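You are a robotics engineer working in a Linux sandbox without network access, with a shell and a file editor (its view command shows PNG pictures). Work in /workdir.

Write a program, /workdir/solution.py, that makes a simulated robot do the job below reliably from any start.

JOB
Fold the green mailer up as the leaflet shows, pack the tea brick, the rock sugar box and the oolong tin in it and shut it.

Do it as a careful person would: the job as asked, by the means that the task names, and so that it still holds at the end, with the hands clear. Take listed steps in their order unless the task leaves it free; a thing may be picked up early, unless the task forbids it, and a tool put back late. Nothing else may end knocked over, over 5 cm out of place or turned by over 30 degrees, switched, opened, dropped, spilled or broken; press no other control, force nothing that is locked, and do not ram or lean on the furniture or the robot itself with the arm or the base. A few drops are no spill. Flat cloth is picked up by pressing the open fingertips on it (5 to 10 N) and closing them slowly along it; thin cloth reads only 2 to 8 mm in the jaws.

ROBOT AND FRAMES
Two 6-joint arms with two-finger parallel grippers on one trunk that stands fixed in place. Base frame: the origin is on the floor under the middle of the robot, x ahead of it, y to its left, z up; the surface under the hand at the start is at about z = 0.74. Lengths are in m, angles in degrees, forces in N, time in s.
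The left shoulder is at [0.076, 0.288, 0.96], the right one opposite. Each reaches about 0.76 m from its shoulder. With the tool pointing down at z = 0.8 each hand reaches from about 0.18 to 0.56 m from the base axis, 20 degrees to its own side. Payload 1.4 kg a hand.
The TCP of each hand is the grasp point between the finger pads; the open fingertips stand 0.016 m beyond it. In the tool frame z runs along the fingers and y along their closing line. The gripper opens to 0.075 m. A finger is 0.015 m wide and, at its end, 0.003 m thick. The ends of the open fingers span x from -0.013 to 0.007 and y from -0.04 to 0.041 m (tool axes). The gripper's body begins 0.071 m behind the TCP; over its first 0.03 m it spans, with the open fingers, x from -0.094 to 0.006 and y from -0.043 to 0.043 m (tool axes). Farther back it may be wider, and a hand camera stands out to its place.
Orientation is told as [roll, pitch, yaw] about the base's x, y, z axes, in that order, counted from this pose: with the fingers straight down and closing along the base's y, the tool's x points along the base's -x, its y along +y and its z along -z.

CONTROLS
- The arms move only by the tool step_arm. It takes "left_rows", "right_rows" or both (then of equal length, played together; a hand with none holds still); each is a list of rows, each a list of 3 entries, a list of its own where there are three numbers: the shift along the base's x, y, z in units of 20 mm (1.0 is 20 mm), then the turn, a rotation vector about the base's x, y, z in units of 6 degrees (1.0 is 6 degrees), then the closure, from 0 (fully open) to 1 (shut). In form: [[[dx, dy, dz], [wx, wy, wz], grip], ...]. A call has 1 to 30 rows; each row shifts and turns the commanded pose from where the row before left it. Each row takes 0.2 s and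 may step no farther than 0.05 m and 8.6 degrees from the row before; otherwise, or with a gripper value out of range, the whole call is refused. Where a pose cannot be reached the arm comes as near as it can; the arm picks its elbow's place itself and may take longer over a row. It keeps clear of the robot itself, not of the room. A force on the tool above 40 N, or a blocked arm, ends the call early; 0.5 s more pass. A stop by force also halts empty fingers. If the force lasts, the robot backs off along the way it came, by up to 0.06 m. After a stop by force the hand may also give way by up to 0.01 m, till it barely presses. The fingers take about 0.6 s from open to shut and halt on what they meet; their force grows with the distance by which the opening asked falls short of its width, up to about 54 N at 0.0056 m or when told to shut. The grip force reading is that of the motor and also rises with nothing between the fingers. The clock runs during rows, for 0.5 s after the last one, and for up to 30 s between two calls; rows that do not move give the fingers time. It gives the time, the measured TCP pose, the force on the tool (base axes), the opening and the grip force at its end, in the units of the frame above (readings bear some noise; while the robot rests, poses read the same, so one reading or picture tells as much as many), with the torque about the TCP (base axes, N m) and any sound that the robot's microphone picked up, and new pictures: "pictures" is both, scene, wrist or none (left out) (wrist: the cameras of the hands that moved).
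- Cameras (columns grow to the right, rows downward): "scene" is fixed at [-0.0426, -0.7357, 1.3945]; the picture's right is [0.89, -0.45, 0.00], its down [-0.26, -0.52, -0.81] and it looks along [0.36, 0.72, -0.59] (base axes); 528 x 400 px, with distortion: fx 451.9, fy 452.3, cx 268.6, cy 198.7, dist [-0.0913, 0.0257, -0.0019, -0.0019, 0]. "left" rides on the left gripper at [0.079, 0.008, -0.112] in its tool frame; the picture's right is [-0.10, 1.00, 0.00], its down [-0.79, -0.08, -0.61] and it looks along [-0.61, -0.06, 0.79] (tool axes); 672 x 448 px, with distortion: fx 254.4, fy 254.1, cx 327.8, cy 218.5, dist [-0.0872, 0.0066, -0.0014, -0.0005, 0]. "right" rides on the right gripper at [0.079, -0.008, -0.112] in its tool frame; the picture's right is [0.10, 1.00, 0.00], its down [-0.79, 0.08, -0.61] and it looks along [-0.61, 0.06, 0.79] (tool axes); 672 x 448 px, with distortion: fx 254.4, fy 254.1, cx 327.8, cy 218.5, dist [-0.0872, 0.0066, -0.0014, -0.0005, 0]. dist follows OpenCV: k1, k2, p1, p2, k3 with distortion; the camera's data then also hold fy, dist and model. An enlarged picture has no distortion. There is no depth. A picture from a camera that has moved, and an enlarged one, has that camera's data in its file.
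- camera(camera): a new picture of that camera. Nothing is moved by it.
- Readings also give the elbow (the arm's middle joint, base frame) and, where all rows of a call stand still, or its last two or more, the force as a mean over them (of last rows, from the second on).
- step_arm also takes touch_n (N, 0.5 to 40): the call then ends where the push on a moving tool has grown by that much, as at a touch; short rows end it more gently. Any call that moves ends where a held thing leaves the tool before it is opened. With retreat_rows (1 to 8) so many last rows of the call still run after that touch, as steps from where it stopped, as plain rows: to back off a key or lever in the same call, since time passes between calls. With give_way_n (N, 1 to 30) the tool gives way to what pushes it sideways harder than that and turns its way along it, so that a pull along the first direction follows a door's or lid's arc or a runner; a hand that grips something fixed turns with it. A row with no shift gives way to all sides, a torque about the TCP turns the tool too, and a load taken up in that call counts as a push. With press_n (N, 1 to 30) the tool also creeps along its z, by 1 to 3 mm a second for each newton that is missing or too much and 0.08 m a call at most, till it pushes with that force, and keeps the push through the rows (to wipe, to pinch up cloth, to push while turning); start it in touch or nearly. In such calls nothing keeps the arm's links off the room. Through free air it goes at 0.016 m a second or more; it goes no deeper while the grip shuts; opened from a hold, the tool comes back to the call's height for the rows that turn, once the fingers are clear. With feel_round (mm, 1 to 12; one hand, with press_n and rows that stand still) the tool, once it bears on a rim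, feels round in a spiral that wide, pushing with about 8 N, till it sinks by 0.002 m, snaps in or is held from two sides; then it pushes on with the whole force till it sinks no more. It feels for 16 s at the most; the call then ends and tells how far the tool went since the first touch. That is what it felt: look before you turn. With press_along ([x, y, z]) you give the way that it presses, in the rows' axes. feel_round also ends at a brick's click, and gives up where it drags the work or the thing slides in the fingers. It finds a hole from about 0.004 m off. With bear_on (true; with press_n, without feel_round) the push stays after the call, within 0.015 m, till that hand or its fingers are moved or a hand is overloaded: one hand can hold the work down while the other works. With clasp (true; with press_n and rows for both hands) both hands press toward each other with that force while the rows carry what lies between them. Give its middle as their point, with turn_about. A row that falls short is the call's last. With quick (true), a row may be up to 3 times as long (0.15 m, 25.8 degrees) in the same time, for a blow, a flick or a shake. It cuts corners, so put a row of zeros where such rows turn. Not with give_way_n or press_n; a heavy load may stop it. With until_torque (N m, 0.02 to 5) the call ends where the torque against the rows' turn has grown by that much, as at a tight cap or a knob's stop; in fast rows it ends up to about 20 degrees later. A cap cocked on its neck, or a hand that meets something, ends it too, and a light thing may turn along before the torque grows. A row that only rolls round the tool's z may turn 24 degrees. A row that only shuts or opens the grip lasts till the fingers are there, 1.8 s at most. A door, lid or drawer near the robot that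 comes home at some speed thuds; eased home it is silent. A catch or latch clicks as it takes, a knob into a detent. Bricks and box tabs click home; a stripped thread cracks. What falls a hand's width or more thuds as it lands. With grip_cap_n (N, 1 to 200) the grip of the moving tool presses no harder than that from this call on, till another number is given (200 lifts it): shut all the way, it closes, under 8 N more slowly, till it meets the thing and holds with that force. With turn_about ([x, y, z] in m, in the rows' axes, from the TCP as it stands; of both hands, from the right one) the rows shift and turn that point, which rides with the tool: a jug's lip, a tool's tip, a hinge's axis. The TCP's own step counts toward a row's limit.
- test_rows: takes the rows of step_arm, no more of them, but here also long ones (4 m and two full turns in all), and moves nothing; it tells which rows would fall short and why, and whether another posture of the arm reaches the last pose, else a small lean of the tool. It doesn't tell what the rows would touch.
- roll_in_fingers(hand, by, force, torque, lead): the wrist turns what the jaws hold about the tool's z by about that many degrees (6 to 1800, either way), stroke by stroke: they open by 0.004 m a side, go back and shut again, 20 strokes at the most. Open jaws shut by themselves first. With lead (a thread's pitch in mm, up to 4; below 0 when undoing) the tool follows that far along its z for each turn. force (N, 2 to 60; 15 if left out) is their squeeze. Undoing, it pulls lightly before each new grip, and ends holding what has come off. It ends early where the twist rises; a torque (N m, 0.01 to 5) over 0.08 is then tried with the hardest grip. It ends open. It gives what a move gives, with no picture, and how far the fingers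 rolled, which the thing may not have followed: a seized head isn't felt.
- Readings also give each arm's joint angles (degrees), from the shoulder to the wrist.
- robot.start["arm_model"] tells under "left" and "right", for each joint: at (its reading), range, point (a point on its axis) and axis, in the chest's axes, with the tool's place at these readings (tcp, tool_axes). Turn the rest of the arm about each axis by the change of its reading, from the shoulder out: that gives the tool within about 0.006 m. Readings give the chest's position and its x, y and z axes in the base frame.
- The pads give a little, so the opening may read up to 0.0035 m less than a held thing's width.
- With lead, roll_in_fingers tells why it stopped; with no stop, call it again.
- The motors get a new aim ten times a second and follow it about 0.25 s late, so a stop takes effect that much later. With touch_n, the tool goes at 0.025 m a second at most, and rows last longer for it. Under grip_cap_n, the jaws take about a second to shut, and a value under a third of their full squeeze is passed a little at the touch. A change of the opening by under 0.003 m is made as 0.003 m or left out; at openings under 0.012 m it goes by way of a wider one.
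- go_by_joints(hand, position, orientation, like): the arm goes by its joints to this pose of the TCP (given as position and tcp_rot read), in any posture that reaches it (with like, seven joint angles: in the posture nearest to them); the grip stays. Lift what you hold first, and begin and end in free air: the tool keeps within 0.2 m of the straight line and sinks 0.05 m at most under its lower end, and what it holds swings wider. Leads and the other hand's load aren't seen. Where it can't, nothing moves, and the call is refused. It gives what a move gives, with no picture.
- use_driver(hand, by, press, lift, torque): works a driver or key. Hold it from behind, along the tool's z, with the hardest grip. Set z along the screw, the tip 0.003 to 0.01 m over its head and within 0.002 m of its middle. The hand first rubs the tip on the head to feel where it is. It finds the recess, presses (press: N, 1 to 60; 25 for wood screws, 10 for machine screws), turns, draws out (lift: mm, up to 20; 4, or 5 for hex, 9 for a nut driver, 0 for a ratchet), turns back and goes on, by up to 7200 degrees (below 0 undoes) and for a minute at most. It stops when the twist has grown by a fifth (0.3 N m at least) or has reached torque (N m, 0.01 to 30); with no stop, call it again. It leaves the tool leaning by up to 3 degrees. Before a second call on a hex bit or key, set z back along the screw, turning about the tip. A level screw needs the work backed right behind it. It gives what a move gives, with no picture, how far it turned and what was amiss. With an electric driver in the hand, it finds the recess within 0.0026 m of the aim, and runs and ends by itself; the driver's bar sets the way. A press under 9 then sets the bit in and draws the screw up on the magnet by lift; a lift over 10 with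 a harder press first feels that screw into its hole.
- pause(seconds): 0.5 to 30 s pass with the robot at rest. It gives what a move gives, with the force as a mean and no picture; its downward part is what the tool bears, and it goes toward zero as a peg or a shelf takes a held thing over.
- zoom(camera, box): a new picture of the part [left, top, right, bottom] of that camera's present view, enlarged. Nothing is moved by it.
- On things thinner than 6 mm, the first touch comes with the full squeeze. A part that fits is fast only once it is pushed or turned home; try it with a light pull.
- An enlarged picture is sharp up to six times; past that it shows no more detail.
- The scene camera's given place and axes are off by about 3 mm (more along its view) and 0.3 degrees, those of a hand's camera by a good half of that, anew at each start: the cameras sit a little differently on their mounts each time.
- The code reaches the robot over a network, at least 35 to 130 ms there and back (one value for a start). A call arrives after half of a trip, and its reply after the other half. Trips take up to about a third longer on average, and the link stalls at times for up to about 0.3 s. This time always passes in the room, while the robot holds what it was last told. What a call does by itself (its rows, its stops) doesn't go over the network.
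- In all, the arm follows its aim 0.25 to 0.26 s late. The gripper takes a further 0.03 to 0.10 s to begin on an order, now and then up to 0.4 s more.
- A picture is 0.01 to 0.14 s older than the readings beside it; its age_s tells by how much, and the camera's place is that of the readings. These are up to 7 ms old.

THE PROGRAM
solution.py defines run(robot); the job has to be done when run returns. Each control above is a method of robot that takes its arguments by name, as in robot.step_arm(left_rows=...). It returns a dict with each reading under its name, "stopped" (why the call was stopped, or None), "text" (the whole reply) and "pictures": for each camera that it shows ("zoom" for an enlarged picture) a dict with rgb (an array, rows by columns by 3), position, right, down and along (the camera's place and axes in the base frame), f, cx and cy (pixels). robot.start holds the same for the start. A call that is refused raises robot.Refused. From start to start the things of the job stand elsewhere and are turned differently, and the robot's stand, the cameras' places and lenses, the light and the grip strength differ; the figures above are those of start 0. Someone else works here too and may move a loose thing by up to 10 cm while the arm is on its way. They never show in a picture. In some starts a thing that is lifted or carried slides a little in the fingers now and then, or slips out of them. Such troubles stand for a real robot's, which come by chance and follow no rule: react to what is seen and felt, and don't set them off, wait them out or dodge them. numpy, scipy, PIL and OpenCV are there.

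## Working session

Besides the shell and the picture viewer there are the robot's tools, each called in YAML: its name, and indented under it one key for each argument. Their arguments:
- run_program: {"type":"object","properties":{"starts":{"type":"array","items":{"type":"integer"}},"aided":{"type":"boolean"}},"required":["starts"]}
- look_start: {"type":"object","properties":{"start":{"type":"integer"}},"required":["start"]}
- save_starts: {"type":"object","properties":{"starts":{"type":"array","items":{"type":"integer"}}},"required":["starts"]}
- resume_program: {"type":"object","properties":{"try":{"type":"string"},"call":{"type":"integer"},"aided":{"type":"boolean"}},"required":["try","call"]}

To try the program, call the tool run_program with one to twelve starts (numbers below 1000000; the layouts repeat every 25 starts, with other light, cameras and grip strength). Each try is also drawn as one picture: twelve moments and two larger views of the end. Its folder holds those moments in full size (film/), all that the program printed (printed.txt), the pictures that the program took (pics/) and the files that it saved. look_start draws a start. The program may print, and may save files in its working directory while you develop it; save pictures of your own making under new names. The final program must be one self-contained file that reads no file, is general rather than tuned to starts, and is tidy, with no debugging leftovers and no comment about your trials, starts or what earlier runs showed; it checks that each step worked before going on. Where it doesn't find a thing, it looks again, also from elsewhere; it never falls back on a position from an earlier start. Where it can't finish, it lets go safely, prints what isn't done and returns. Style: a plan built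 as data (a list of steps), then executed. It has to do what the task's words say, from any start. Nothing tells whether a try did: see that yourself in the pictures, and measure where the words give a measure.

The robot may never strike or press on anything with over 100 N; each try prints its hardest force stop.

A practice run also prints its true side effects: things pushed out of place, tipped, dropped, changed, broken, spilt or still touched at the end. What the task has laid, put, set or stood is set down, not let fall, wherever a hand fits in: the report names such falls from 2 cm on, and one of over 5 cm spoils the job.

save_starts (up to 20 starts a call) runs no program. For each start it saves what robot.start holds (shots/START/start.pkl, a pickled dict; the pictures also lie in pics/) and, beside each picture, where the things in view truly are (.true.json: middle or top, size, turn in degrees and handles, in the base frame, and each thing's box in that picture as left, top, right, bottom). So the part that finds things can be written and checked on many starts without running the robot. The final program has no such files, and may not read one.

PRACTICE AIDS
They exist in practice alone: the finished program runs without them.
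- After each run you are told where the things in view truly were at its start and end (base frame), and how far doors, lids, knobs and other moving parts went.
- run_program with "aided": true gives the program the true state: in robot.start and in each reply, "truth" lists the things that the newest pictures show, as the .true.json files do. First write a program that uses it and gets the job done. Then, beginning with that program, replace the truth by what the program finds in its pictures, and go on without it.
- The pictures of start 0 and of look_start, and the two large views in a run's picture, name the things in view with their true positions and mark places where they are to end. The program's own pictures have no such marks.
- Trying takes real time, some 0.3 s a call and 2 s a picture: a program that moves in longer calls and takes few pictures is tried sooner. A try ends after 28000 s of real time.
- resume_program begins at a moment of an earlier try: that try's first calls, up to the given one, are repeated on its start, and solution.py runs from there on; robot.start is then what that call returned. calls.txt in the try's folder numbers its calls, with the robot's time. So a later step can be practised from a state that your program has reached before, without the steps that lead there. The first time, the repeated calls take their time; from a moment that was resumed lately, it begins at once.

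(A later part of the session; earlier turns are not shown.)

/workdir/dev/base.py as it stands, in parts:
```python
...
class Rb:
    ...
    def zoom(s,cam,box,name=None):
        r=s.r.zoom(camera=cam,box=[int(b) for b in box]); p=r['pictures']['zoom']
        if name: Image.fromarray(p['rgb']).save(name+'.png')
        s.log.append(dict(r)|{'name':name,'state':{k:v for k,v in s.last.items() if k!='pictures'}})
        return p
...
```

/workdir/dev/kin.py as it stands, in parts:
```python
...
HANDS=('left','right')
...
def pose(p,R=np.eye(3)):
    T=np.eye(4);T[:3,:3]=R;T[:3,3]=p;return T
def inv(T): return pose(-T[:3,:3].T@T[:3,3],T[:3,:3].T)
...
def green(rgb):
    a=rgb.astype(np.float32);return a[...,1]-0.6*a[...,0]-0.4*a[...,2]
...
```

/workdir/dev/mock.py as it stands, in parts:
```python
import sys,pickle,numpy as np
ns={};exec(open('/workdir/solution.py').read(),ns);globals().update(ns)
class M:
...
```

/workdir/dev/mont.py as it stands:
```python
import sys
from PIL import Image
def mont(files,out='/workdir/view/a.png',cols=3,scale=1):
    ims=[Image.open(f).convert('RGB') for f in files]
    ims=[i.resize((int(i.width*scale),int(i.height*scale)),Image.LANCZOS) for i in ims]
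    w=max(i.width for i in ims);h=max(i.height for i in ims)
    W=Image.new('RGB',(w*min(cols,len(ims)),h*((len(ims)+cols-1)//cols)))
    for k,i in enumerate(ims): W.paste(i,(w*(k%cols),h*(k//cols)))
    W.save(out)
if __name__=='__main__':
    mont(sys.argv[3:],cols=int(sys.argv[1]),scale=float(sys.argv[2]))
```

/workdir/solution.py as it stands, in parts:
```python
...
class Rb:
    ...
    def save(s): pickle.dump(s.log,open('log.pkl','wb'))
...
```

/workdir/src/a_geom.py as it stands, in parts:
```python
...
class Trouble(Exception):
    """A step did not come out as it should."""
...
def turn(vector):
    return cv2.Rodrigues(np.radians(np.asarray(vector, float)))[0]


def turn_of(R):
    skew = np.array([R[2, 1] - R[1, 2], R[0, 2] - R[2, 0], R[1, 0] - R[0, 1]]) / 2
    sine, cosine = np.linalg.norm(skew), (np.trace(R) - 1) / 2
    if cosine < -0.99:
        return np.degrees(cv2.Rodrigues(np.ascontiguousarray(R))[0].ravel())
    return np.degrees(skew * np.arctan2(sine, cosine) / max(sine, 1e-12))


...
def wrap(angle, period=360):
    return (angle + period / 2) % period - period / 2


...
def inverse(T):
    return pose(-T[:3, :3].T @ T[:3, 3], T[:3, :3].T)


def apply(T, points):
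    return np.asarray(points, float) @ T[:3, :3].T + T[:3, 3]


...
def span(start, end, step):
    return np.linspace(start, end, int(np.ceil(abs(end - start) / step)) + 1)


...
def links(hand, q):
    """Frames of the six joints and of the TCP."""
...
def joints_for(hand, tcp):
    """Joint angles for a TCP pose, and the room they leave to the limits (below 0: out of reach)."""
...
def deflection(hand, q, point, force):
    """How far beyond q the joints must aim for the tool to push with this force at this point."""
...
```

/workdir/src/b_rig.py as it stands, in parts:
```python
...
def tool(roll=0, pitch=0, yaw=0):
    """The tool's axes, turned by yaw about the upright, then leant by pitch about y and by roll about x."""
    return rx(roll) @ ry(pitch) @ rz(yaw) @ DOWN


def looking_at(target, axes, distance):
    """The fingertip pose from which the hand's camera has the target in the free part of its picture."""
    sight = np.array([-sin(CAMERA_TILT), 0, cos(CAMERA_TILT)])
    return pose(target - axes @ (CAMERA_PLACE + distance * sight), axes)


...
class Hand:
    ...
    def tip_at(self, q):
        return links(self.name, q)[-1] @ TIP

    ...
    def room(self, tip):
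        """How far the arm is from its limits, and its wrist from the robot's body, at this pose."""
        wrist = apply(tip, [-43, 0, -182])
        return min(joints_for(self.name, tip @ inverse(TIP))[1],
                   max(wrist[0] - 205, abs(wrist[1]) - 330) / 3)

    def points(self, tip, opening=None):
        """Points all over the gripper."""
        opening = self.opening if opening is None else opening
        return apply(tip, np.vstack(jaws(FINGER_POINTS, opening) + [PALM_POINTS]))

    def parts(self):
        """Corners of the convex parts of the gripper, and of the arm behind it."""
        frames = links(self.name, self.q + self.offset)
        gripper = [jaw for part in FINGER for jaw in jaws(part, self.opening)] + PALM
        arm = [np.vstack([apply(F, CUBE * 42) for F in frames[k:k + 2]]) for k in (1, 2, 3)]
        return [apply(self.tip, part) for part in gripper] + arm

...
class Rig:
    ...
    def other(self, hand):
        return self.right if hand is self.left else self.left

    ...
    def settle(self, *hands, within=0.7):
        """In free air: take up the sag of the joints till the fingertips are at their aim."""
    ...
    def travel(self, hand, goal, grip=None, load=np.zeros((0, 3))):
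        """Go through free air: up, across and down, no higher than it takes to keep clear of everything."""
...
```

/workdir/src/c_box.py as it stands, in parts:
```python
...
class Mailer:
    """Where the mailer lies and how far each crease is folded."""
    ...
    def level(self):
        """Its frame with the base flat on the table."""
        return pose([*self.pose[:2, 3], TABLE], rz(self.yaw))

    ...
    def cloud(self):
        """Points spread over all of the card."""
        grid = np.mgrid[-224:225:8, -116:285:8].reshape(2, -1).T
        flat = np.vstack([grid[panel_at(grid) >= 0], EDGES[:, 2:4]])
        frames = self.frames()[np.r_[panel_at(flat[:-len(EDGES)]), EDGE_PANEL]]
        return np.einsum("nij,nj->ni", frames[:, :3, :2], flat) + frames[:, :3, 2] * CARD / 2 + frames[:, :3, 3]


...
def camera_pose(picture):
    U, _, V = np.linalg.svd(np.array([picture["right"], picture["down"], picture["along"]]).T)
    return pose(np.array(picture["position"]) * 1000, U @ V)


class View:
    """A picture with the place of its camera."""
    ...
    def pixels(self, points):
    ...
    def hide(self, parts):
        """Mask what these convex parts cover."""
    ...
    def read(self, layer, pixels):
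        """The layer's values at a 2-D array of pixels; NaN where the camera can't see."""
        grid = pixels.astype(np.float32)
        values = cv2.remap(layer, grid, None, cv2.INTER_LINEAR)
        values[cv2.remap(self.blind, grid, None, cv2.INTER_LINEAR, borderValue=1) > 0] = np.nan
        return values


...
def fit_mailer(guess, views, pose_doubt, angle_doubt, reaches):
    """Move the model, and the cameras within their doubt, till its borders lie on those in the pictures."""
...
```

```bash
cd /workdir; cat > src/d_look.py <<'EOF'
# ---------------------------------------------------------------- finding the mailer, and the arms' own errors

WIDE, NEAR, FINE = (40, 25, 14, 8, 4, 3), (16, 10, 6, 4, 3), (7, 4, 3)
ON_TABLE = np.array([1, 1, 0, 0, 0, 0.5])
STIFF = np.zeros(len(PANELS))
Sighting = namedtuple("Sighting", "hand q camera seen weight")


def search_mailer(mailer, views, reach, turn_reach):
    """The mailer, moved to where the most of it falls on green."""
    found = copy.deepcopy(mailer)
    shape = apply(inverse(mailer.level()), mailer.cloud())[::13]
    places = np.array([(x, y, 0) for x in span(-reach, reach, 16) for y in span(-reach, reach, 16)]) + mailer.level()[:3, 3]
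    yaws = mailer.yaw + span(-turn_reach, turn_reach, 7.5)
    scores = np.zeros((len(yaws), len(places)))
    for view in views:
        bright = view.rgb.mean(2) > 0.45 * np.percentile(view.rgb.mean(2), 80)
        layer = cv2.GaussianBlur(np.where(view.green > GREEN, 1, -1.0 * bright).astype(np.float32), (0, 0), 2)
        for k, yaw in enumerate(yaws):
            scores[k] += np.nansum(view.read(layer, view.pixels(places[:, None] + shape @ rz(yaw).T)), 1)
    k, i = np.unravel_index(scores.argmax(), scores.shape)
    found.pose = pose(places[i], rz(yaws[k])) @ inverse(mailer.level()) @ mailer.pose
    return found


def sight_blank(rig, hand, blank, doubt):
    """Where the flat blank says that this hand's camera is, or None."""
    view = rig.view(hand, doubt)
    fit = fit_mailer(blank, [view], np.zeros(6), STIFF, WIDE)
    if fit.support < 70 or fit.misfit > 0.4:
        return None
    spread = 4 * fit.spread[-6:, -6:] + np.diag([0.3] * 3 + [0.06] * 3) ** 2
    return Sighting(hand.name, hand.q, inverse(hand.reading) @ camera_pose(view.picture),
                    inverse(blank.pose) @ fit.views[0].pose,
                    np.linalg.cholesky(np.linalg.inv(spread)).T @ np.kron(np.eye(2), blank.pose[:3, :3]))


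def solve_arms(rounds):
    """Joint offsets and camera mounts of both arms, and the blank's place in each round (its pose, the sightings)."""
    def unpack(x):
        arms = {name: (p[:6], pose(p[6:9], turn(p[9:]))) for name, p in zip(HANDS, x[:24].reshape(2, 12))}
        return arms, [blank @ pose([a, b, 0], rz(c)) for (blank, _), (a, b, c) in zip(rounds, x[24:].reshape(-1, 3))]

    def errors(x):
        arms, blanks = unpack(x)
        out = []
        for blank, (_, sightings) in zip(blanks, rounds):
            for s in sightings:
                offset, mount = arms[s.hand]
                camera = inverse(blank) @ links(s.hand, s.q + offset)[-1] @ s.camera @ mount
                out.append(s.weight @ np.r_[(camera - s.seen)[:3, 3], turn_of(camera[:3, :3] @ s.seen[:3, :3].T)])
        return np.concatenate(out + [x / doubt])

    doubt = np.r_[np.tile(np.repeat([3, 1.2, 0.15], [6, 3, 3]), 2), np.full(3 * len(rounds), 30)]
    rough = least_squares(errors, np.zeros(len(doubt)), x_scale=doubt, max_nfev=4)
    best = least_squares(errors, rough.x, x_scale=doubt, loss="soft_l1", f_scale=2.5, max_nfev=8)
    return *unpack(best.x), np.sqrt(np.mean(best.fun[:-len(doubt)][-6 * len(rounds[-1][1]):] ** 2))


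EOF
cat > src/e_job.py <<'EOF'
# ---------------------------------------------------------------- what is known of the work

class Job:
    def __init__(self, robot):
        self.rig = Rig(robot)
        self.mailer = Mailer(pose([440, 0, TABLE]))
        self.rounds = []
        self.places = {}

    def believe(self, mailer):
        self.mailer = mailer
        self.rig.obstacles = mailer.cloud()

    def stand_back(self, *hands, grip=None):
        """Take these hands up to their own sides, from where they overlook the work."""
        for hand in hands or self.rig.hands:
            post = looking_at(np.array([390, 20 * hand.side, TABLE]), tool(-28 * hand.side, 0, 0), 400)
            self.rig.travel(hand, post, grip)


def find_blank(job, attempt):
    rig = job.rig
    for hand in rig.hands[::-1]:
        target = np.array([430 + 50 * attempt, 60 * hand.side, TABLE])
        rig.travel(hand, looking_at(target, tool(-20 * hand.side, -12), 440), OPEN)
    doubt = (3, 0.5) if job.rounds else (20, 5)
    views = [rig.view()] + [rig.view(hand, doubt) for hand in rig.hands]
    guess = search_mailer(Mailer(pose([440, 0, TABLE])), views, 240, 180)
    fit = fit_mailer(guess, views, 15 * ON_TABLE, STIFF, WIDE)
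    if fit.support < 200 or fit.misfit > 0.5:
        raise Trouble("the flat mailer isn't to be seen")
    job.believe(fit.mailer)


def gauge_arms(job, attempt, postures):
    """Look at the flat blank in many postures: its known outline shows how far the joints' readings are off."""
    rig, sightings = job.rig, []
    if attempt:
        find_blank(job, 0)
    middle = apply(job.mailer.pose, [0, 60, 0])
    for hand in rig.hands:
        job.stand_back(rig.other(hand))
        for roll, pitch, yaw, distance, ahead in postures:
            axes = tool(-roll * hand.side, pitch, yaw * hand.side)
            choices = [looking_at(middle + [ahead - back, aside * hand.side, 0], axes, distance)
                       for back in (0, 50, 100, 150) for aside in (0, 60, 120)]
            for tip in choices:
                if hand.room(tip) > 6 and hand.points(tip)[:, 0].max() < 620:
                    rig.travel(hand, tip)
                    sightings.append(sight_blank(rig, hand, job.mailer, (4, 1) if job.rounds else (20, 5)))
                    break
    sightings = [s for s in sightings if s]
    if min(sum(s.hand == name for s in sightings) for name in HANDS) < 0.6 * len(postures):
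        raise Trouble("the blank was lost from sight")
    rounds = job.rounds + [(job.mailer.pose, sightings)]
    arms, blanks, misfit = solve_arms(rounds)
    if misfit > 4:
        raise Trouble("the blank moved while it was looked at")
    job.rounds = rounds
    for hand in rig.hands:
        goal = hand.goal - hand.offset
        hand.offset, hand.mount = arms[hand.name]
        hand.goal = goal + hand.offset
        hand.aim = hand.tip_at(hand.goal)
    job.believe(Mailer(blanks[-1]))


EOF
cat > src/z_plan.py <<'EOF'
# ---------------------------------------------------------------- the plan

Step = namedtuple("Step", "what action settings", defaults=({},))
TRIES = 3

# roll, pitch and yaw of the tool, the camera's distance, and how far beyond the blank's middle it looks
FIRST_LOOKS = [(5, -15, 0, 380, 0), (10, 12, 0, 260, -60), (48, 0, 0, 340, -20), (-12, -20, -35, 290, 50),
               (25, 0, 65, 290, 0), (30, -10, -70, 280, 0)]

PLAN = [
    Step("find the flat mailer", find_blank),
    Step("gauge the arms", gauge_arms, dict(postures=FIRST_LOOKS)),
]


def perform(job, step):
    for attempt in range(TRIES):
        try:
            step.action(job, attempt, **step.settings)
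            return True
        except Trouble as trouble:
            print(f"{step.what}: {trouble}")
    return False


def run(robot):
    job = Job(robot)
    for k, step in enumerate(PLAN):
        if not perform(job, step):
            print("Not done:", "; ".join(later.what for later in PLAN[k:]))
            return
EOF
cat > dev/hooks.py <<'EOF'


# ================================================================ DEV HOOKS
import pickle, base64, time, traceback
from PIL import Image
np.set_printoptions(precision=1, suppress=True, linewidth=200)
TN = {'front': 'front wall', 'back': 'back wall', 'lid': 'lid', 'flap': 'tuck flap'}
for _s in ('left', 'right'):
    TN.update({_s + ' front ear': _s + ' front ear', _s + ' back ear': _s + ' back ear', _s + ' wall': _s + ' outer wall',
               _s + ' top': _s + ' wall top', _s + ' inner': _s + ' inner wall', _s + ' wing': _s + ' lid wing'})
SHORT = {n: ''.join(w[0] for w in n.split()).upper() if ' ' in n else n[:2] for n in TN}
for _s in 'lr': SHORT[('left' if _s == 'l' else 'right') + ' wing'] = _s.upper() + 'G'


class Spy:
    def __init__(s, robot, n):
        s.r, s.n, s.start, s.Refused, s.T, s.fresh = robot, n, robot.start, robot.Refused, {}, set()
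        s.take(robot.start)

    def take(s, rep):
        s.last = rep
        t = rep.get('truth') or []
        t = t['things'] if isinstance(t, dict) else t
        s.fresh = {x['name'].replace('green mailer ', '') for x in t}
        s.T.update({x['name'].replace('green mailer ', ''): x for x in t})

    def __getattr__(s, name):
        def call(**kw):
            s.n += 1
            rep = getattr(s.r, name)(**kw)
            s.take(rep)
            x = [f'{k}: {v}' for k, v in rep.items() if v and ('reach' in k or k == 'stopped' or 'sound' in k or 'heard' in k)]
            if x: print(f'  #{s.n}', *[y[:110] for y in x])
            return rep
        return call


def angs(m): return ' '.join(f'{SHORT[n]}={m[n]:.0f}' for n in TN if abs(m[n]) > .9)
def where(m): return f'@{m.pose[0,3]:.1f},{m.pose[1,3]:.1f},{m.yaw:.1f}'


def true_mailer():
    T = SPY.T
    m = copy.deepcopy(JOB.mailer)
    if 'green mailer' in T:
        g = T['green mailer']
        m.pose = pose([g['centre'][0] * 1e3, g['centre'][1] * 1e3, TABLE], rz(g['yaw']))
        m.tilt = g['tilt']
    for n, t in TN.items():
        if t in T: m[n] = T[t]['now']
    return m


def tell(tag=''):
    if 'green mailer' in SPY.T:
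        m = true_mailer()
        stale = [SHORT[n] for n, t in TN.items() if t not in SPY.fresh]
        print(f'#{SPY.n} {tag} T{where(m)} t{m.tilt} {angs(m)}', ('~' + ','.join(stale)) if 0 < len(stale) < 7 else '~' * bool(stale))
    else:
        print(f'#{SPY.n} {tag}')


def snap(name, half=170, at=(0, 0, 30)):
    sc = SPY.camera(camera='scene')['pictures']['scene'] if 'scene' not in CAMS else CAMS['scene']
    CAMS['scene'] = sc
    v = View(sc, camera_pose(sc), (1, 1)); p = apply(JOB.mailer.level(), at); u = v.pixels(p)
    h = half * sc['f'] / np.linalg.norm(p - v.pose[:3, 3])
    r = SPY.zoom(camera='scene', box=[int(max(0, u[0] - h)), int(max(0, u[1] - h * .75)), int(min(528, u[0] + h)), int(min(400, u[1] + h * .75))])
    Image.fromarray(np.clip(r['pictures']['zoom']['rgb'] * 1.3, 0, 255).astype(np.uint8)).save(name + '.png')


def wsnap(hand, name, box=(148, 20, 508, 260)):
    r = SPY.zoom(camera=hand.name, box=list(box))
    Image.fromarray(np.clip(r['pictures']['zoom']['rgb'] * 1.3, 0, 255).astype(np.uint8)).save(name + '.png')


CAMS = {}


def freeze(job, k):
    d = {key: v for key, v in vars(job).items() if key not in ('rig', 'mailer', 'rounds')}
    return dict(k=k, n=SPY.n, job=d, mailer=vars(job.mailer), hands=[vars(h) for h in job.rig.hands],
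                rounds=[(b, [tuple(s) for s in ss]) for b, ss in job.rounds], T=SPY.T)


def run(robot):
    global SPY, JOB
    st = pickle.loads(base64.b64decode(RESUME)) if RESUME else None
    SPY = Spy(robot, st['n'] if st else 0)
    JOB = job = Job(SPY)
    first = 0
    if st:
        first = st['k']; vars(job).update(st['job']); vars(job.mailer).update(st['mailer'])
        for h, d in zip(job.rig.hands, st['hands']): vars(h).update(d)
        job.rounds = [(b, [Sighting(*s) for s in ss]) for b, ss in st['rounds']]
        SPY.T = st['T'] | SPY.T
        job.believe(job.mailer)
    if 'patch' in globals(): patch(job)
    for k, step in list(enumerate(PLAN))[first:LAST]:
        t0 = time.process_time()
        try:
            ok = perform(job, step)
        except Exception:
            traceback.print_exc(); print(traceback.format_exc()[-600:]); ok = False
        tell(f'[{k}] {step.what} ({time.process_time() - t0:.0f}s) {where(job.mailer)} {angs(job.mailer)} |')
        if not ok:
            print('FAILED at', k, step.what); break
        pickle.dump(freeze(job, k + 1), open(f'st{k + 1}.pkl', 'wb'))
EOF
cat > dev/build.py <<'EOF'
"""build.py [-f] [-r RUN STEP] [-l LAST] [extra.py]  -> solution.py"""
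import sys,glob,pickle,base64
a=sys.argv[1:];s=''.join(open(f).read() for f in sorted(glob.glob('/workdir/src/*.py')))
if '-f' not in a:
    res=None;last=None
    if '-r' in a:
        i=a.index('-r');d=glob.glob(f'/workdir/runs/{a[i+1]}*')[0];b=open(f'{d}/st{a[i+2]}.pkl','rb').read()
        res=base64.b64encode(b).decode();print('try',d.split('/')[-1],'call',pickle.loads(b)['n'])
    if '-l' in a: last=int(a[a.index('-l')+1])
    s+=open('/workdir/dev/hooks.py').read()+f'\nRESUME={res!r}\nLAST={last}\n'
    for f in a:
        if f.endswith('.py'): s+=open(f).read()
compile(s,'solution.py','exec');open('/workdir/solution.py','w').write(s)
EOF
cat > /tmp/t2.py <<'EOF'
import sys,pickle,time
exec(''.join(open(f).read() for f in sorted(__import__('glob').glob('/workdir/src/*.py'))))
np.set_printoptions(precision=1,suppress=True,linewidth=200)
import json
ns={};exec(open('/workdir/dev/kin.py').read(),ns)
for h in HANDS:
    q=np.array([20,30,80,40,70,25.]);print(abs(links(h,q)[-1]-ns['fk'](h,q)).max(),joints_for(h,links(h,q)[-1]),deflection(h,q,np.array([400,0,750.]),np.array([3,4,5.]))-np.degrees(ns['jac'](h,q,np.array([400,0,750.]))[:3].T@[3,4,5]/ns['KQ']))
print(len(FINGER_POINTS),len(PALM_POINTS))
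for k in range(25):
    s=pickle.load(open(f'/workdir/shots/{k}/start.pkl','rb'))
    class R: start=s
    rig=Rig(R);views=[]
    for c in ('scene','left','right'):
        v=View(s['pictures'][c],camera_pose(s['pictures'][c]),(4,.3) if c=='scene' else (20,5))
        for a in rig.hands: v.hide(a.parts()[:5] if a.name==c else a.parts())
        views.append(v)
    if k in (0,7):
        from PIL import Image
        Image.fromarray(np.hstack([np.pad((v.rgb*1.3+v.blind[...,None]*[60,0,0]).clip(0,255).astype(np.uint8),((0,448-v.rgb.shape[0]),(0,0),(0,0))) for v in views])).save(f'/tmp/m{k}.png')
    t=time.time();g=search_mailer(Mailer(pose([440,0,TABLE])),views,240,180);t1=time.time()-t
    f=fit_mailer(g,views,15*ON_TABLE,STIFF,WIDE)
    import glob
    m=[x for fn in glob.glob(f'/workdir/shots/{k}/pics/*.true.json') for x in json.load(open(fn))['things'] if x['name']=='green mailer'][0]
    print(k,'%.1fs'%t1,g.pose[:2,3]-np.array(m['centre'][:2])*1e3,'%.0f'%wrap(g.yaw-m['yaw']),f.mailer.pose[:2,3]-np.array(m['centre'][:2])*1e3,'%.1f'%wrap(f.mailer.yaw-m['yaw']),f.support,'%.2f'%f.misfit)
EOF
python3 /tmp/t2.py; python3 dev/mont.py 1 0.8 /tmp/m0.png /tmp/m7.png
```

```text
Traceback (most recent call last):
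  File "/tmp/t2.py", line 7, in <module>
    q=np.array([20,30,80,40,70,25.]);print(abs(links(h,q)[-1]-ns['fk'](h,q)).max(),joints_for(h,links(h,q)[-1]),deflection(h,q,np.array([400,0,750.]),np.array([3,4,5.]))-np.degrees(ns['jac'](h,q,np.array([400,0,750.]))[:3].T@[3,4,5]/ns['KQ']))
                                                                                                                                                                                                                                         ~~^^^^^^
KeyError: 'KQ'
Traceback (most recent call last):
  File "/workdir/dev/mont.py", line 11, in <module>
    mont(sys.argv[3:],cols=int(sys.argv[1]),scale=float(sys.argv[2]))
    ~~~~^^^^^^^^^^^^^^^^^^^^^^^^^^^^^^^^^^^^^^^^^^^^^^^^^^^^^^^^^^^^^
  File "/workdir/dev/mont.py", line 4, in mont
    ims=[Image.open(f).convert('RGB') for f in files]
         ~~~~~~~~~~^^^
FileNotFoundError: [Errno 2] No such file or directory: '/tmp/m0.png'
```

View /workdir/view/a.png

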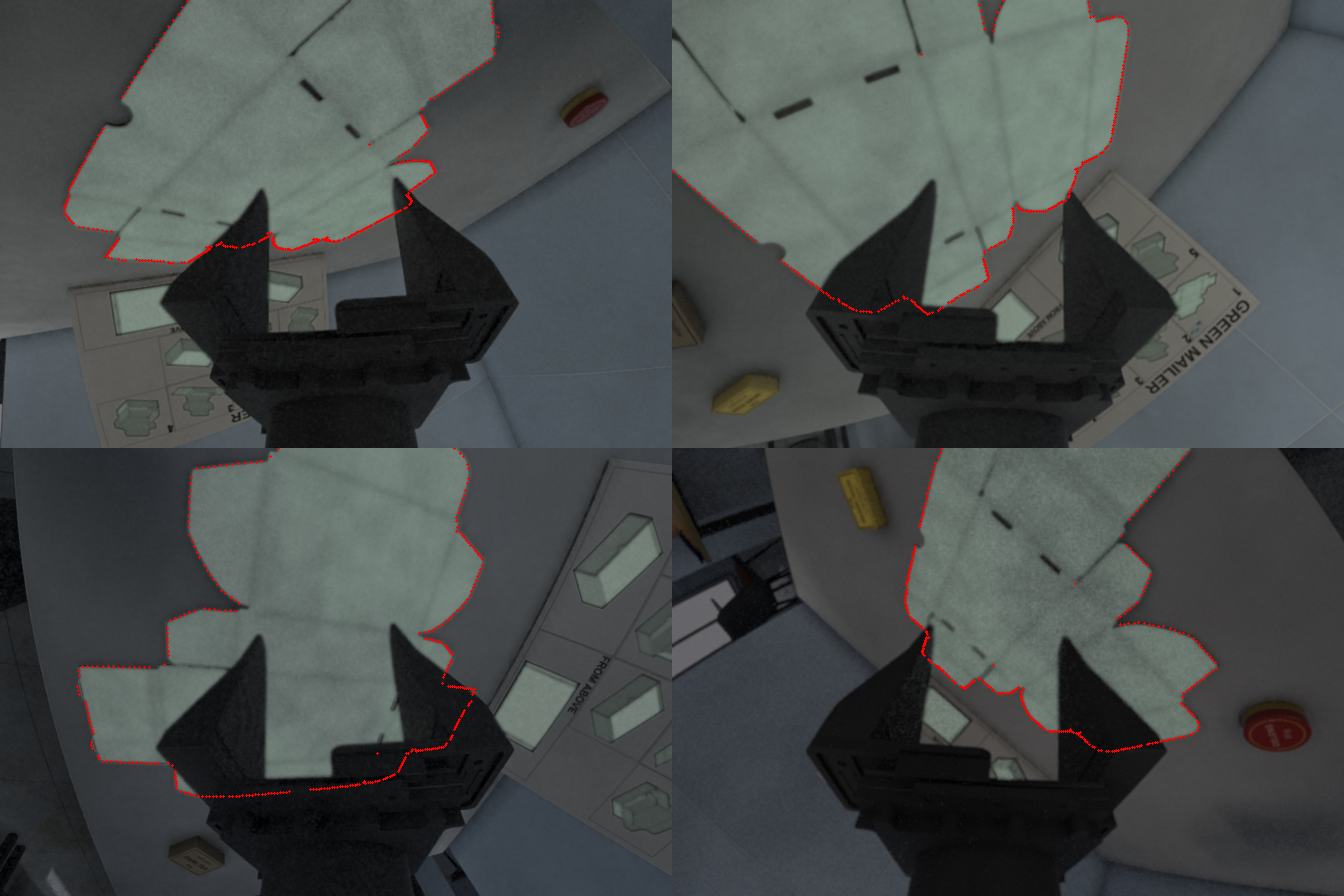

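```bash
cd /workdir; sed -i "s/ns\['KQ'\]/JOINT_SPRING/" /tmp/t2.py; python3 /tmp/t2.py; python3 dev/mont.py 1 0.6 /tmp/m0.png /tmp/m7.png
```

```text
0.0 (array([20., 30., 80., 40., 70., 25.]), np.float64(41.91242147295668)) [0. 0. 0. 0. 0. 0.]
0.0 (array([20., 30., 80., 40., 70., 25.]), np.float64(41.91242147295668)) [ 0.  0.  0.  0. -0.  0.]
86 297
0 3.0s [  8. -12.] 7 [6.1 6.5] 0.3 729 0.06
1 2.9s [16. -1.] -1 [7.2 8.9] -0.1 717 0.04
2 3.1s [-13.  -8.] 4 [ 0.8 -5.8] 0.1 770 0.05
3 3.1s [91. 19.] 126 [77.5 30.4] 126.9 81 0.89
4 2.8s [ -6. -13.] 0 [-3.7 -5.6] 0.2 821 0.05
5 2.9s [-17. -21.] 3 [0.8 9.1] -0.2 777 0.07
6 2.7s [-30. -12.] 2 [-2.2 -8. ] 0.4 774 0.06
7 2.8s [ -3. -15.] 6 [6.3 2.2] 0.5 771 0.05
8 2.8s [ 8. 15.] 4 [ 4.4 10. ] -0.1 834 0.08
9 2.6s [ 17. -23.] -1 [  7.6 -11.6] 0.4 768 0.10
10 2.6s [14.  9.] 8 [4.7 8.2] 0.4 661 0.10
11 2.9s [14.  4.] -4 [-1.3  8.6] 0.5 705 0.06
12 2.8s [ 4. -2.] 5 [ 5.5 17.1] 0.6 802 0.04
13 2.9s [-6.  3.] 3 [10.2  7.1] 0.4 863 0.06
14 2.8s [ 20. -28.] -10 [13.4  2. ] -0.6 627 0.10
15 2.7s [-5.  6.] -1 [1.9 7.8] 0.1 688 0.05
16 2.7s [-2.  9.] 2 [5.5 7. ] 0.2 851 0.05
17 2.4s [-28. -10.] 3 [ 3.6 11.4] 0.5 844 0.04
18 2.7s [12. 10.] 1 [ 7.  17.3] 0.2 722 0.05
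19 2.6s [ 2. 12.] 2 [ 7.2 10.3] -0.2 834 0.05
20 2.7s [5. 7.] -2 [4.1 5.9] -0.2 769 0.04
21 1.8s [ 12. -10.] 6 [6.  7.4] -0.1 710 0.06
22 1.9s [-4. -2.] -4 [7.  7.5] 0.7 595 0.10
23 2.0s [9. 9.] 4 [ 5.1 12.9] -0.0 923 0.03
24 2.0s [3. 7.] 2 [ 1. 15.] 0.0 868 0.02
```

View /workdir/view/a.png

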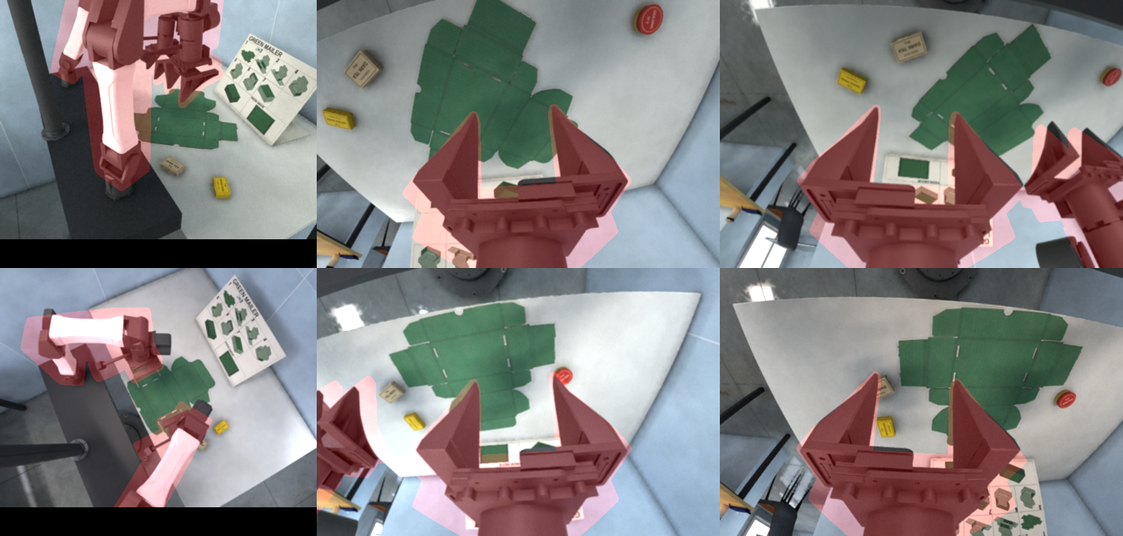

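```bash
cd /workdir; python3 - <<'EOF'
s=open('src/d_look.py').read()
a=s.index('def search_mailer');b=s.index('def sight_blank')
s=s[:a]+'''def search_mailer(mailer, views, reach, turn_reach, angle_doubt=STIFF):
    """Try the places on the table where much of the model falls on green, and give the best fit."""
    own = inverse(mailer.level())
    shape = apply(own, mailer.cloud())[::17]
    places = np.array([(x, y, 0) for x in span(-reach, reach, 18) for y in span(-reach, reach, 18)]) + mailer.level()[:3, 3]
    yaws = mailer.yaw + span(-turn_reach, turn_reach, 9)
    scores = np.zeros((len(yaws), len(places)))
    for view in views:
        bright = view.rgb.mean(2) > 0.45 * np.percentile(view.rgb.mean(2), 80)
        layer = cv2.GaussianBlur(np.where(view.green > GREEN, 1, -1.0 * bright).astype(np.float32), (0, 0), 2)
        for k, yaw in enumerate(yaws):
            scores[k] += np.nansum(view.read(layer, view.pixels(places[:, None] + shape @ rz(yaw).T)), 1)
    fits = []
    for k in np.argsort(-scores.max(1))[:10]:
        guess = copy.deepcopy(mailer)
        guess.pose = pose(places[scores[k].argmax()], rz(yaws[k])) @ own @ mailer.pose
        fits.append(fit_mailer(guess, views, 15 * ON_TABLE, angle_doubt, WIDE))
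        if fits[-1].misfit < 0.15:
            break
    return max(fits, key=lambda fit: fit.support * (1 - fit.misfit))


'''+s[b:]
open('src/d_look.py','w').write(s)
s=open('src/e_job.py').read()
s=s.replace('''    guess = search_mailer(Mailer(pose([440, 0, TABLE])), views, 240, 180)
    fit = fit_mailer(guess, views, 15 * ON_TABLE, STIFF, WIDE)
''','''    fit = search_mailer(Mailer(pose([440, 0, TABLE])), views, 240, 180)
''')
open('src/e_job.py','w').write(s)
s=open('/tmp/t2.py').read()
s=s.replace("g=search_mailer(Mailer(pose([440,0,TABLE])),views,240,180)","f=search_mailer(Mailer(pose([440,0,TABLE])),views,240,180);g=f.mailer").replace("    f=fit_mailer(g,views,15*ON_TABLE,STIFF,WIDE)\n","").replace("range(25)","(3,14,22)")
open('/tmp/t2.py','w').write(s)
EOF
python3 /tmp/t2.py | tail -3
cat > dev/x1.py <<'EOF'
_solve=solve_arms
def solve_arms(rounds):
    r=_solve(rounds);print('arms',[(v[0],v[1][:3,3]) for v in r[0].values()],'misfit %.2f'%r[2],len(rounds[-1][1]));return r
def probe(job,attempt):
    rig=job.rig
    for hand in rig.hands:
        job.stand_back(rig.other(hand))
        for p,R in (([400,0,790],tool()),([330,60*hand.side,770],tool(-50*hand.side,-10)),([480,-30*hand.side,800],tool(10*hand.side,-10,40*hand.side)),([480,-30*hand.side,790],tool(10*hand.side,-10,40*hand.side))):
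            rig.travel(hand,pose(p,R));e=hand.tip[:3,3]-p;dq=hand.goal-hand.q-hand.offset;n=SPY.n;l=hand.lean.copy()
            rig.settle(hand);print(hand.name,e,np.round(dq*100),l,'->',hand.tip[:3,3]-p,SPY.n-n,np.round(hand.sag*100))
PLAN.append(Step('probe',probe))
EOF
python3 dev/build.py dev/x1.py
```

```text
3 1.9s [1.1 8. ] 0 [1.1 8. ] 0.2 643 0.09
14 1.9s [10.4  4.8] -0 [10.4  4.8] -0.5 628 0.10
22 1.9s [ 5.  14.8] 1 [ 5.  14.8] 0.8 594 0.10
```

run_program:
  starts: [21,4]
  aided: true

```text
start 21: the program ran to its end; ended at 6 s after 3 calls; force stops 0; side effects: none; picture: runs/026_start21/film.png
truly, at the start (base frame, m): green mailer middle [0.492, -0.07, 0.741], turned 2.0 degrees; tea brick middle [0.368, -0.311, 0.749], turned -57.0 degrees; green mailer inside top [0.492, -0.066, 0.743], turned 2.0 degrees; rock sugar box middle [0.5, -0.269, 0.75], turned 40.0 degrees; oolong tin middle [0.342, 0.217, 0.75], turned -101.0 degrees; green mailer left back ear middle [0.369, 0.013, 0.741], turned to 0.0 degrees (shut 90.0, open 0.0); green mailer left lid wing middle [0.379, 0.102, 0.741], turned to 0.0 degrees (shut 90.0, open 0.0); green mailer left inner wall middle [0.301, -0.075, 0.741], turned to 0.0 degrees (shut 90.0, open 0.0); green mailer left wall top middle [0.333, -0.075, 0.741], turned to 0.0 degrees (shut 90.0, open 0.0); green mailer left outer wall middle [0.365, -0.074, 0.741], turned to -0.0 degrees (shut 90.0, open 0.0); green mailer left front ear middle [0.374, -0.16, 0.741], turned to -0.0 degrees (shut 90.0, open 0.0); green mailer back wall middle [0.49, 0.018, 0.741], turned to -0.0 degrees (shut 90.0, open 0.0); green mailer front wall middle [0.495, -0.158, 0.741], turned to 0.0 degrees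 (shut 90.0, open 0.0); green mailer lid middle [0.488, 0.104, 0.741], turned to -0.0 degrees (shut 90.0, open 0.0); green mailer tuck flap middle [0.486, 0.187, 0.741], turned to -0.0 degrees (shut 90.0, open 0.0); green mailer right front ear middle [0.616, -0.154, 0.741], turned to -0.0 degrees (shut 90.0, open 0.0)
truly, at the end (base frame, m): green mailer middle [0.492, -0.07, 0.741], turned 2.0 degrees; tea brick middle [0.368, -0.311, 0.749], turned -57.0 degrees; green mailer inside top [0.492, -0.066, 0.743], turned 2.0 degrees; rock sugar box middle [0.5, -0.269, 0.75], turned 40.0 degrees; oolong tin middle [0.342, 0.217, 0.75], turned -101.0 degrees; green mailer left front ear middle [0.374, -0.16, 0.741], turned to -0.0 degrees (shut 90.0, open 0.0); green mailer left lid wing middle [0.379, 0.102, 0.741], turned to 0.0 degrees (shut 90.0, open 0.0); green mailer left inner wall middle [0.301, -0.075, 0.741], turned to 0.0 degrees (shut 90.0, open 0.0); green mailer left wall top middle [0.333, -0.075, 0.741], turned to 0.0 degrees (shut 90.0, open 0.0); green mailer left outer wall middle [0.365, -0.074, 0.741], turned to -0.0 degrees (shut 90.0, open 0.0); green mailer left back ear middle [0.369, 0.013, 0.741], turned to 0.0 degrees (shut 90.0, open 0.0); green mailer tuck flap middle [0.486, 0.187, 0.741], turned to -0.0 degrees (shut 90.0, open 0.0); green mailer lid middle [0.488, 0.104, 0.741], turned to -0.0 degrees (shut 90.0, open 0.0); green mailer front wall middle [0.495, -0.158, 0.741], turned to 0.0 degrees (shut 90.0, open 0.0); green mailer back wall middle [0.49, 0.018, 0.741], turned to -0.0 degrees (shut 90.0, open 0.0); green mailer right lid wing middle [0.596, 0.108, 0.741], turned to 0.0 degrees (shut 90.0, open 0.0)
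truly, parts that move: green mailer left back ear turns from 90 (shut) to 0 (open) degrees: 0 at the start, 0 to 0 on the way, 0 at the end; green mailer left lid wing turns from 90 (shut) to 0 (open) degrees: 0 at the start, 0 to 0 on the way, 0 at the end; green mailer left inner wall turns from 90 (shut) to 0 (open) degrees: 0 at the start, 0 to 0 on the way, 0 at the end; green mailer left wall top turns from 90 (shut) to 0 (open) degrees: 0 at the start, 0 to 0 on the way, 0 at the end; green mailer left outer wall turns from 90 (shut) to 0 (open) degrees: -0 at the start, -0 to -0 on the way, -0 at the end; green mailer left front ear turns from 90 (shut) to 0 (open) degrees: -0 at the start, -0 to -0 on the way, -0 at the end; green mailer back wall turns from 90 (shut) to 0 (open) degrees: -0 at the start, -0 to -0 on the way, -0 at the end; green mailer front wall turns from 90 (shut) to 0 (open) degrees: 0 at the start, 0 to 0 on the way, 0 at the end
Traceback (most recent call last):
  File "solution.py", line 902, in run
    ok = perform(job, step)
  File "solution.py", line 788, in perform
    step.action(job, attempt, **step.settings)
    ~~~~~~~~~~~^^^^^^^^^^^^^^^^^^^^^^^^^^^^^^^
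  File "solution.py", line 730, in find_blank
    views = [rig.view()] + [rig.view(hand, doubt) for hand in rig.hands]
             ~~~~~~~~^^
  File "solution.py", line 374, in view
    self.note(reply)
    ~~~~~~~~~^^^^^^^
  File "solution.py", line 278, in note
    hand.read(reply)
    ~~~~~~~~~^^^^^^^
  File "solution.py", line 206, in read
    roll, pitch, yaw = reply[self.name + "_tcp_rot"]
                       ~~~~~^^^^^^^^^^^^^^^^^^^^^^^^
KeyError: 'left_tcp_rot'
n.py", line 788, in perform
    step.action(job, attempt, **step.settings)
    ~~~~~~~~~~~^^^^^^^^^^^^^^^^^^^^^^^^^^^^^^^
  File "solution.py", line 730, in find_blank
    views = [rig.view()] + [rig.view(hand, doubt) for hand in rig.hands]
             ~~~~~~~~^^
  File "solution.py", line 374, in view
    self.note(reply)
    ~~~~~~~~~^^^^^^^
  File "solution.py", line 278, in note
    hand.read(reply)
    ~~~~~~~~~^^^^^^^
  File "solution.py", line 206, in read
    roll, pitch, yaw = reply[self.name + "_tcp_rot"]
                       ~~~~~^^^^^^^^^^^^^^^^^^^^^^^^
KeyError: 'left_tcp_rot'

#3 [0] find the flat mailer (0s) @440.0,0.0,0.0  | T@492.0,-70.0,2.0 t0  ~RFE,RBE,RW,RT,RI
FAILED at 0 find the flat mailer

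start 4: the program ran to its end; ended at 6 s after 3 calls; force stops 0; side effects: none; picture: runs/026_start4/film.png
truly, at the start (base frame, m): green mailer middle [0.446, 0.029, 0.741], turned -128.0 degrees; tea brick middle [0.437, -0.287, 0.749], turned -113.0 degrees; green mailer inside top [0.449, 0.027, 0.743], turned -128.0 degrees; rock sugar box middle [0.363, -0.252, 0.75], turned 88.0 degrees; oolong tin middle [0.494, 0.299, 0.75], turned -98.0 degrees; green mailer right inner wall middle [0.329, -0.123, 0.741], turned to 0.0 degrees (shut 90.0, open 0.0); green mailer right wall top middle [0.348, -0.097, 0.741], turned to 0.0 degrees (shut 90.0, open 0.0); green mailer right outer wall middle [0.368, -0.072, 0.741], turned to -0.0 degrees (shut 90.0, open 0.0); green mailer right front ear middle [0.303, -0.014, 0.741], turned to -0.0 degrees (shut 90.0, open 0.0); green mailer right back ear middle [0.441, -0.119, 0.741], turned to 0.0 degrees (shut 90.0, open 0.0); green mailer front wall middle [0.376, 0.083, 0.741], turned to 0.0 degrees (shut 90.0, open 0.0); green mailer right lid wing middle [0.519, -0.163, 0.741], turned to 0.0 degrees (shut 90.0, open 0.0); green mailer back wall middle [0.516, -0.024, 0.741], turned to -0.0 degrees (shut 90.0, open 0.0); green mailer left front ear middle [0.451, 0.178, 0.741], turned to -0.0 degrees (shut 90.0, open 0.0); green mailer lid middle [0.584, -0.077, 0.741], turned to -0.0 degrees (shut 90.0, open 0.0); green mailer left outer wall middle [0.523, 0.131, 0.741], turned to -0.0 degrees (shut 90.0, open 0.0)
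truly, at the end (base frame, m): green mailer middle [0.446, 0.029, 0.741], turned -128.0 degrees; tea brick middle [0.437, -0.287, 0.749], turned -113.0 degrees; green mailer inside top [0.449, 0.027, 0.743], turned -128.0 degrees; rock sugar box middle [0.363, -0.252, 0.75], turned 88.0 degrees; oolong tin middle [0.494, 0.299, 0.75], turned -98.0 degrees; green mailer right inner wall middle [0.329, -0.123, 0.741], turned to 0.0 degrees (shut 90.0, open 0.0); green mailer right wall top middle [0.348, -0.097, 0.741], turned to 0.0 degrees (shut 90.0, open 0.0); green mailer front wall middle [0.376, 0.083, 0.741], turned to 0.0 degrees (shut 90.0, open 0.0); green mailer right outer wall middle [0.368, -0.072, 0.741], turned to -0.0 degrees (shut 90.0, open 0.0); green mailer left front ear middle [0.451, 0.178, 0.741], turned to -0.0 degrees (shut 90.0, open 0.0); green mailer right back ear middle [0.441, -0.119, 0.741], turned to 0.0 degrees (shut 90.0, open 0.0); green mailer right front ear middle [0.303, -0.014, 0.741], turned to -0.0 degrees (shut 90.0, open 0.0); green mailer right lid wing middle [0.519, -0.163, 0.741], turned to 0.0 degrees (shut 90.0, open 0.0); green mailer left outer wall middle [0.523, 0.131, 0.741], turned to -0.0 degrees (shut 90.0, open 0.0); green mailer left wall top middle [0.543, 0.156, 0.741], turned to 0.0 degrees (shut 90.0, open 0.0); green mailer back wall middle [0.516, -0.024, 0.741], turned to -0.0 degrees (shut 90.0, open 0.0)
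truly, parts that move: green mailer right inner wall turns from 90 (shut) to 0 (open) degrees: 0 at the start, 0 to 0 on the way, 0 at the end; green mailer right wall top turns from 90 (shut) to 0 (open) degrees: 0 at the start, 0 to 0 on the way, 0 at the end; green mailer right outer wall turns from 90 (shut) to 0 (open) degrees: -0 at the start, -0 to -0 on the way, -0 at the end; green mailer right front ear turns from 90 (shut) to 0 (open) degrees: -0 at the start, -0 to -0 on the way, -0 at the end; green mailer right back ear turns from 90 (shut) to 0 (open) degrees: 0 at the start, 0 to 0 on the way, 0 at the end; green mailer front wall turns from 90 (shut) to 0 (open) degrees: 0 at the start, 0 to 0 on the way, 0 at the end; green mailer right lid wing turns from 90 (shut) to 0 (open) degrees: 0 at the start, 0 to 0 on the way, 0 at the end; green mailer back wall turns from 90 (shut) to 0 (open) degrees: -0 at the start, -0 to -0 on the way, -0 at the end
Traceback (most recent call last):
  File "solution.py", line 902, in run
    ok = perform(job, step)
  File "solution.py", line 788, in perform
    step.action(job, attempt, **step.settings)
    ~~~~~~~~~~~^^^^^^^^^^^^^^^^^^^^^^^^^^^^^^^
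  File "solution.py", line 730, in find_blank
    views = [rig.view()] + [rig.view(hand, doubt) for hand in rig.hands]
             ~~~~~~~~^^
  File "solution.py", line 374, in view
    self.note(reply)
    ~~~~~~~~~^^^^^^^
  File "solution.py", line 278, in note
    hand.read(reply)
    ~~~~~~~~~^^^^^^^
  File "solution.py", line 206, in read
    roll, pitch, yaw = reply[self.name + "_tcp_rot"]
                       ~~~~~^^^^^^^^^^^^^^^^^^^^^^^^
KeyError: 'left_tcp_rot'
n.py", line 788, in perform
    step.action(job, attempt, **step.settings)
    ~~~~~~~~~~~^^^^^^^^^^^^^^^^^^^^^^^^^^^^^^^
  File "solution.py", line 730, in find_blank
    views = [rig.view()] + [rig.view(hand, doubt) for hand in rig.hands]
             ~~~~~~~~^^
  File "solution.py", line 374, in view
    self.note(reply)
    ~~~~~~~~~^^^^^^^
  File "solution.py", line 278, in note
    hand.read(reply)
    ~~~~~~~~~^^^^^^^
  File "solution.py", line 206, in read
    roll, pitch, yaw = reply[self.name + "_tcp_rot"]
                       ~~~~~^^^^^^^^^^^^^^^^^^^^^^^^
KeyError: 'left_tcp_rot'

#3 [0] find the flat mailer (0s) @440.0,0.0,0.0  | T@446.0,29.0,-128.0 t0  ~li,fl,LBE,LI,LG
FAILED at 0 find the flat mailer
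```

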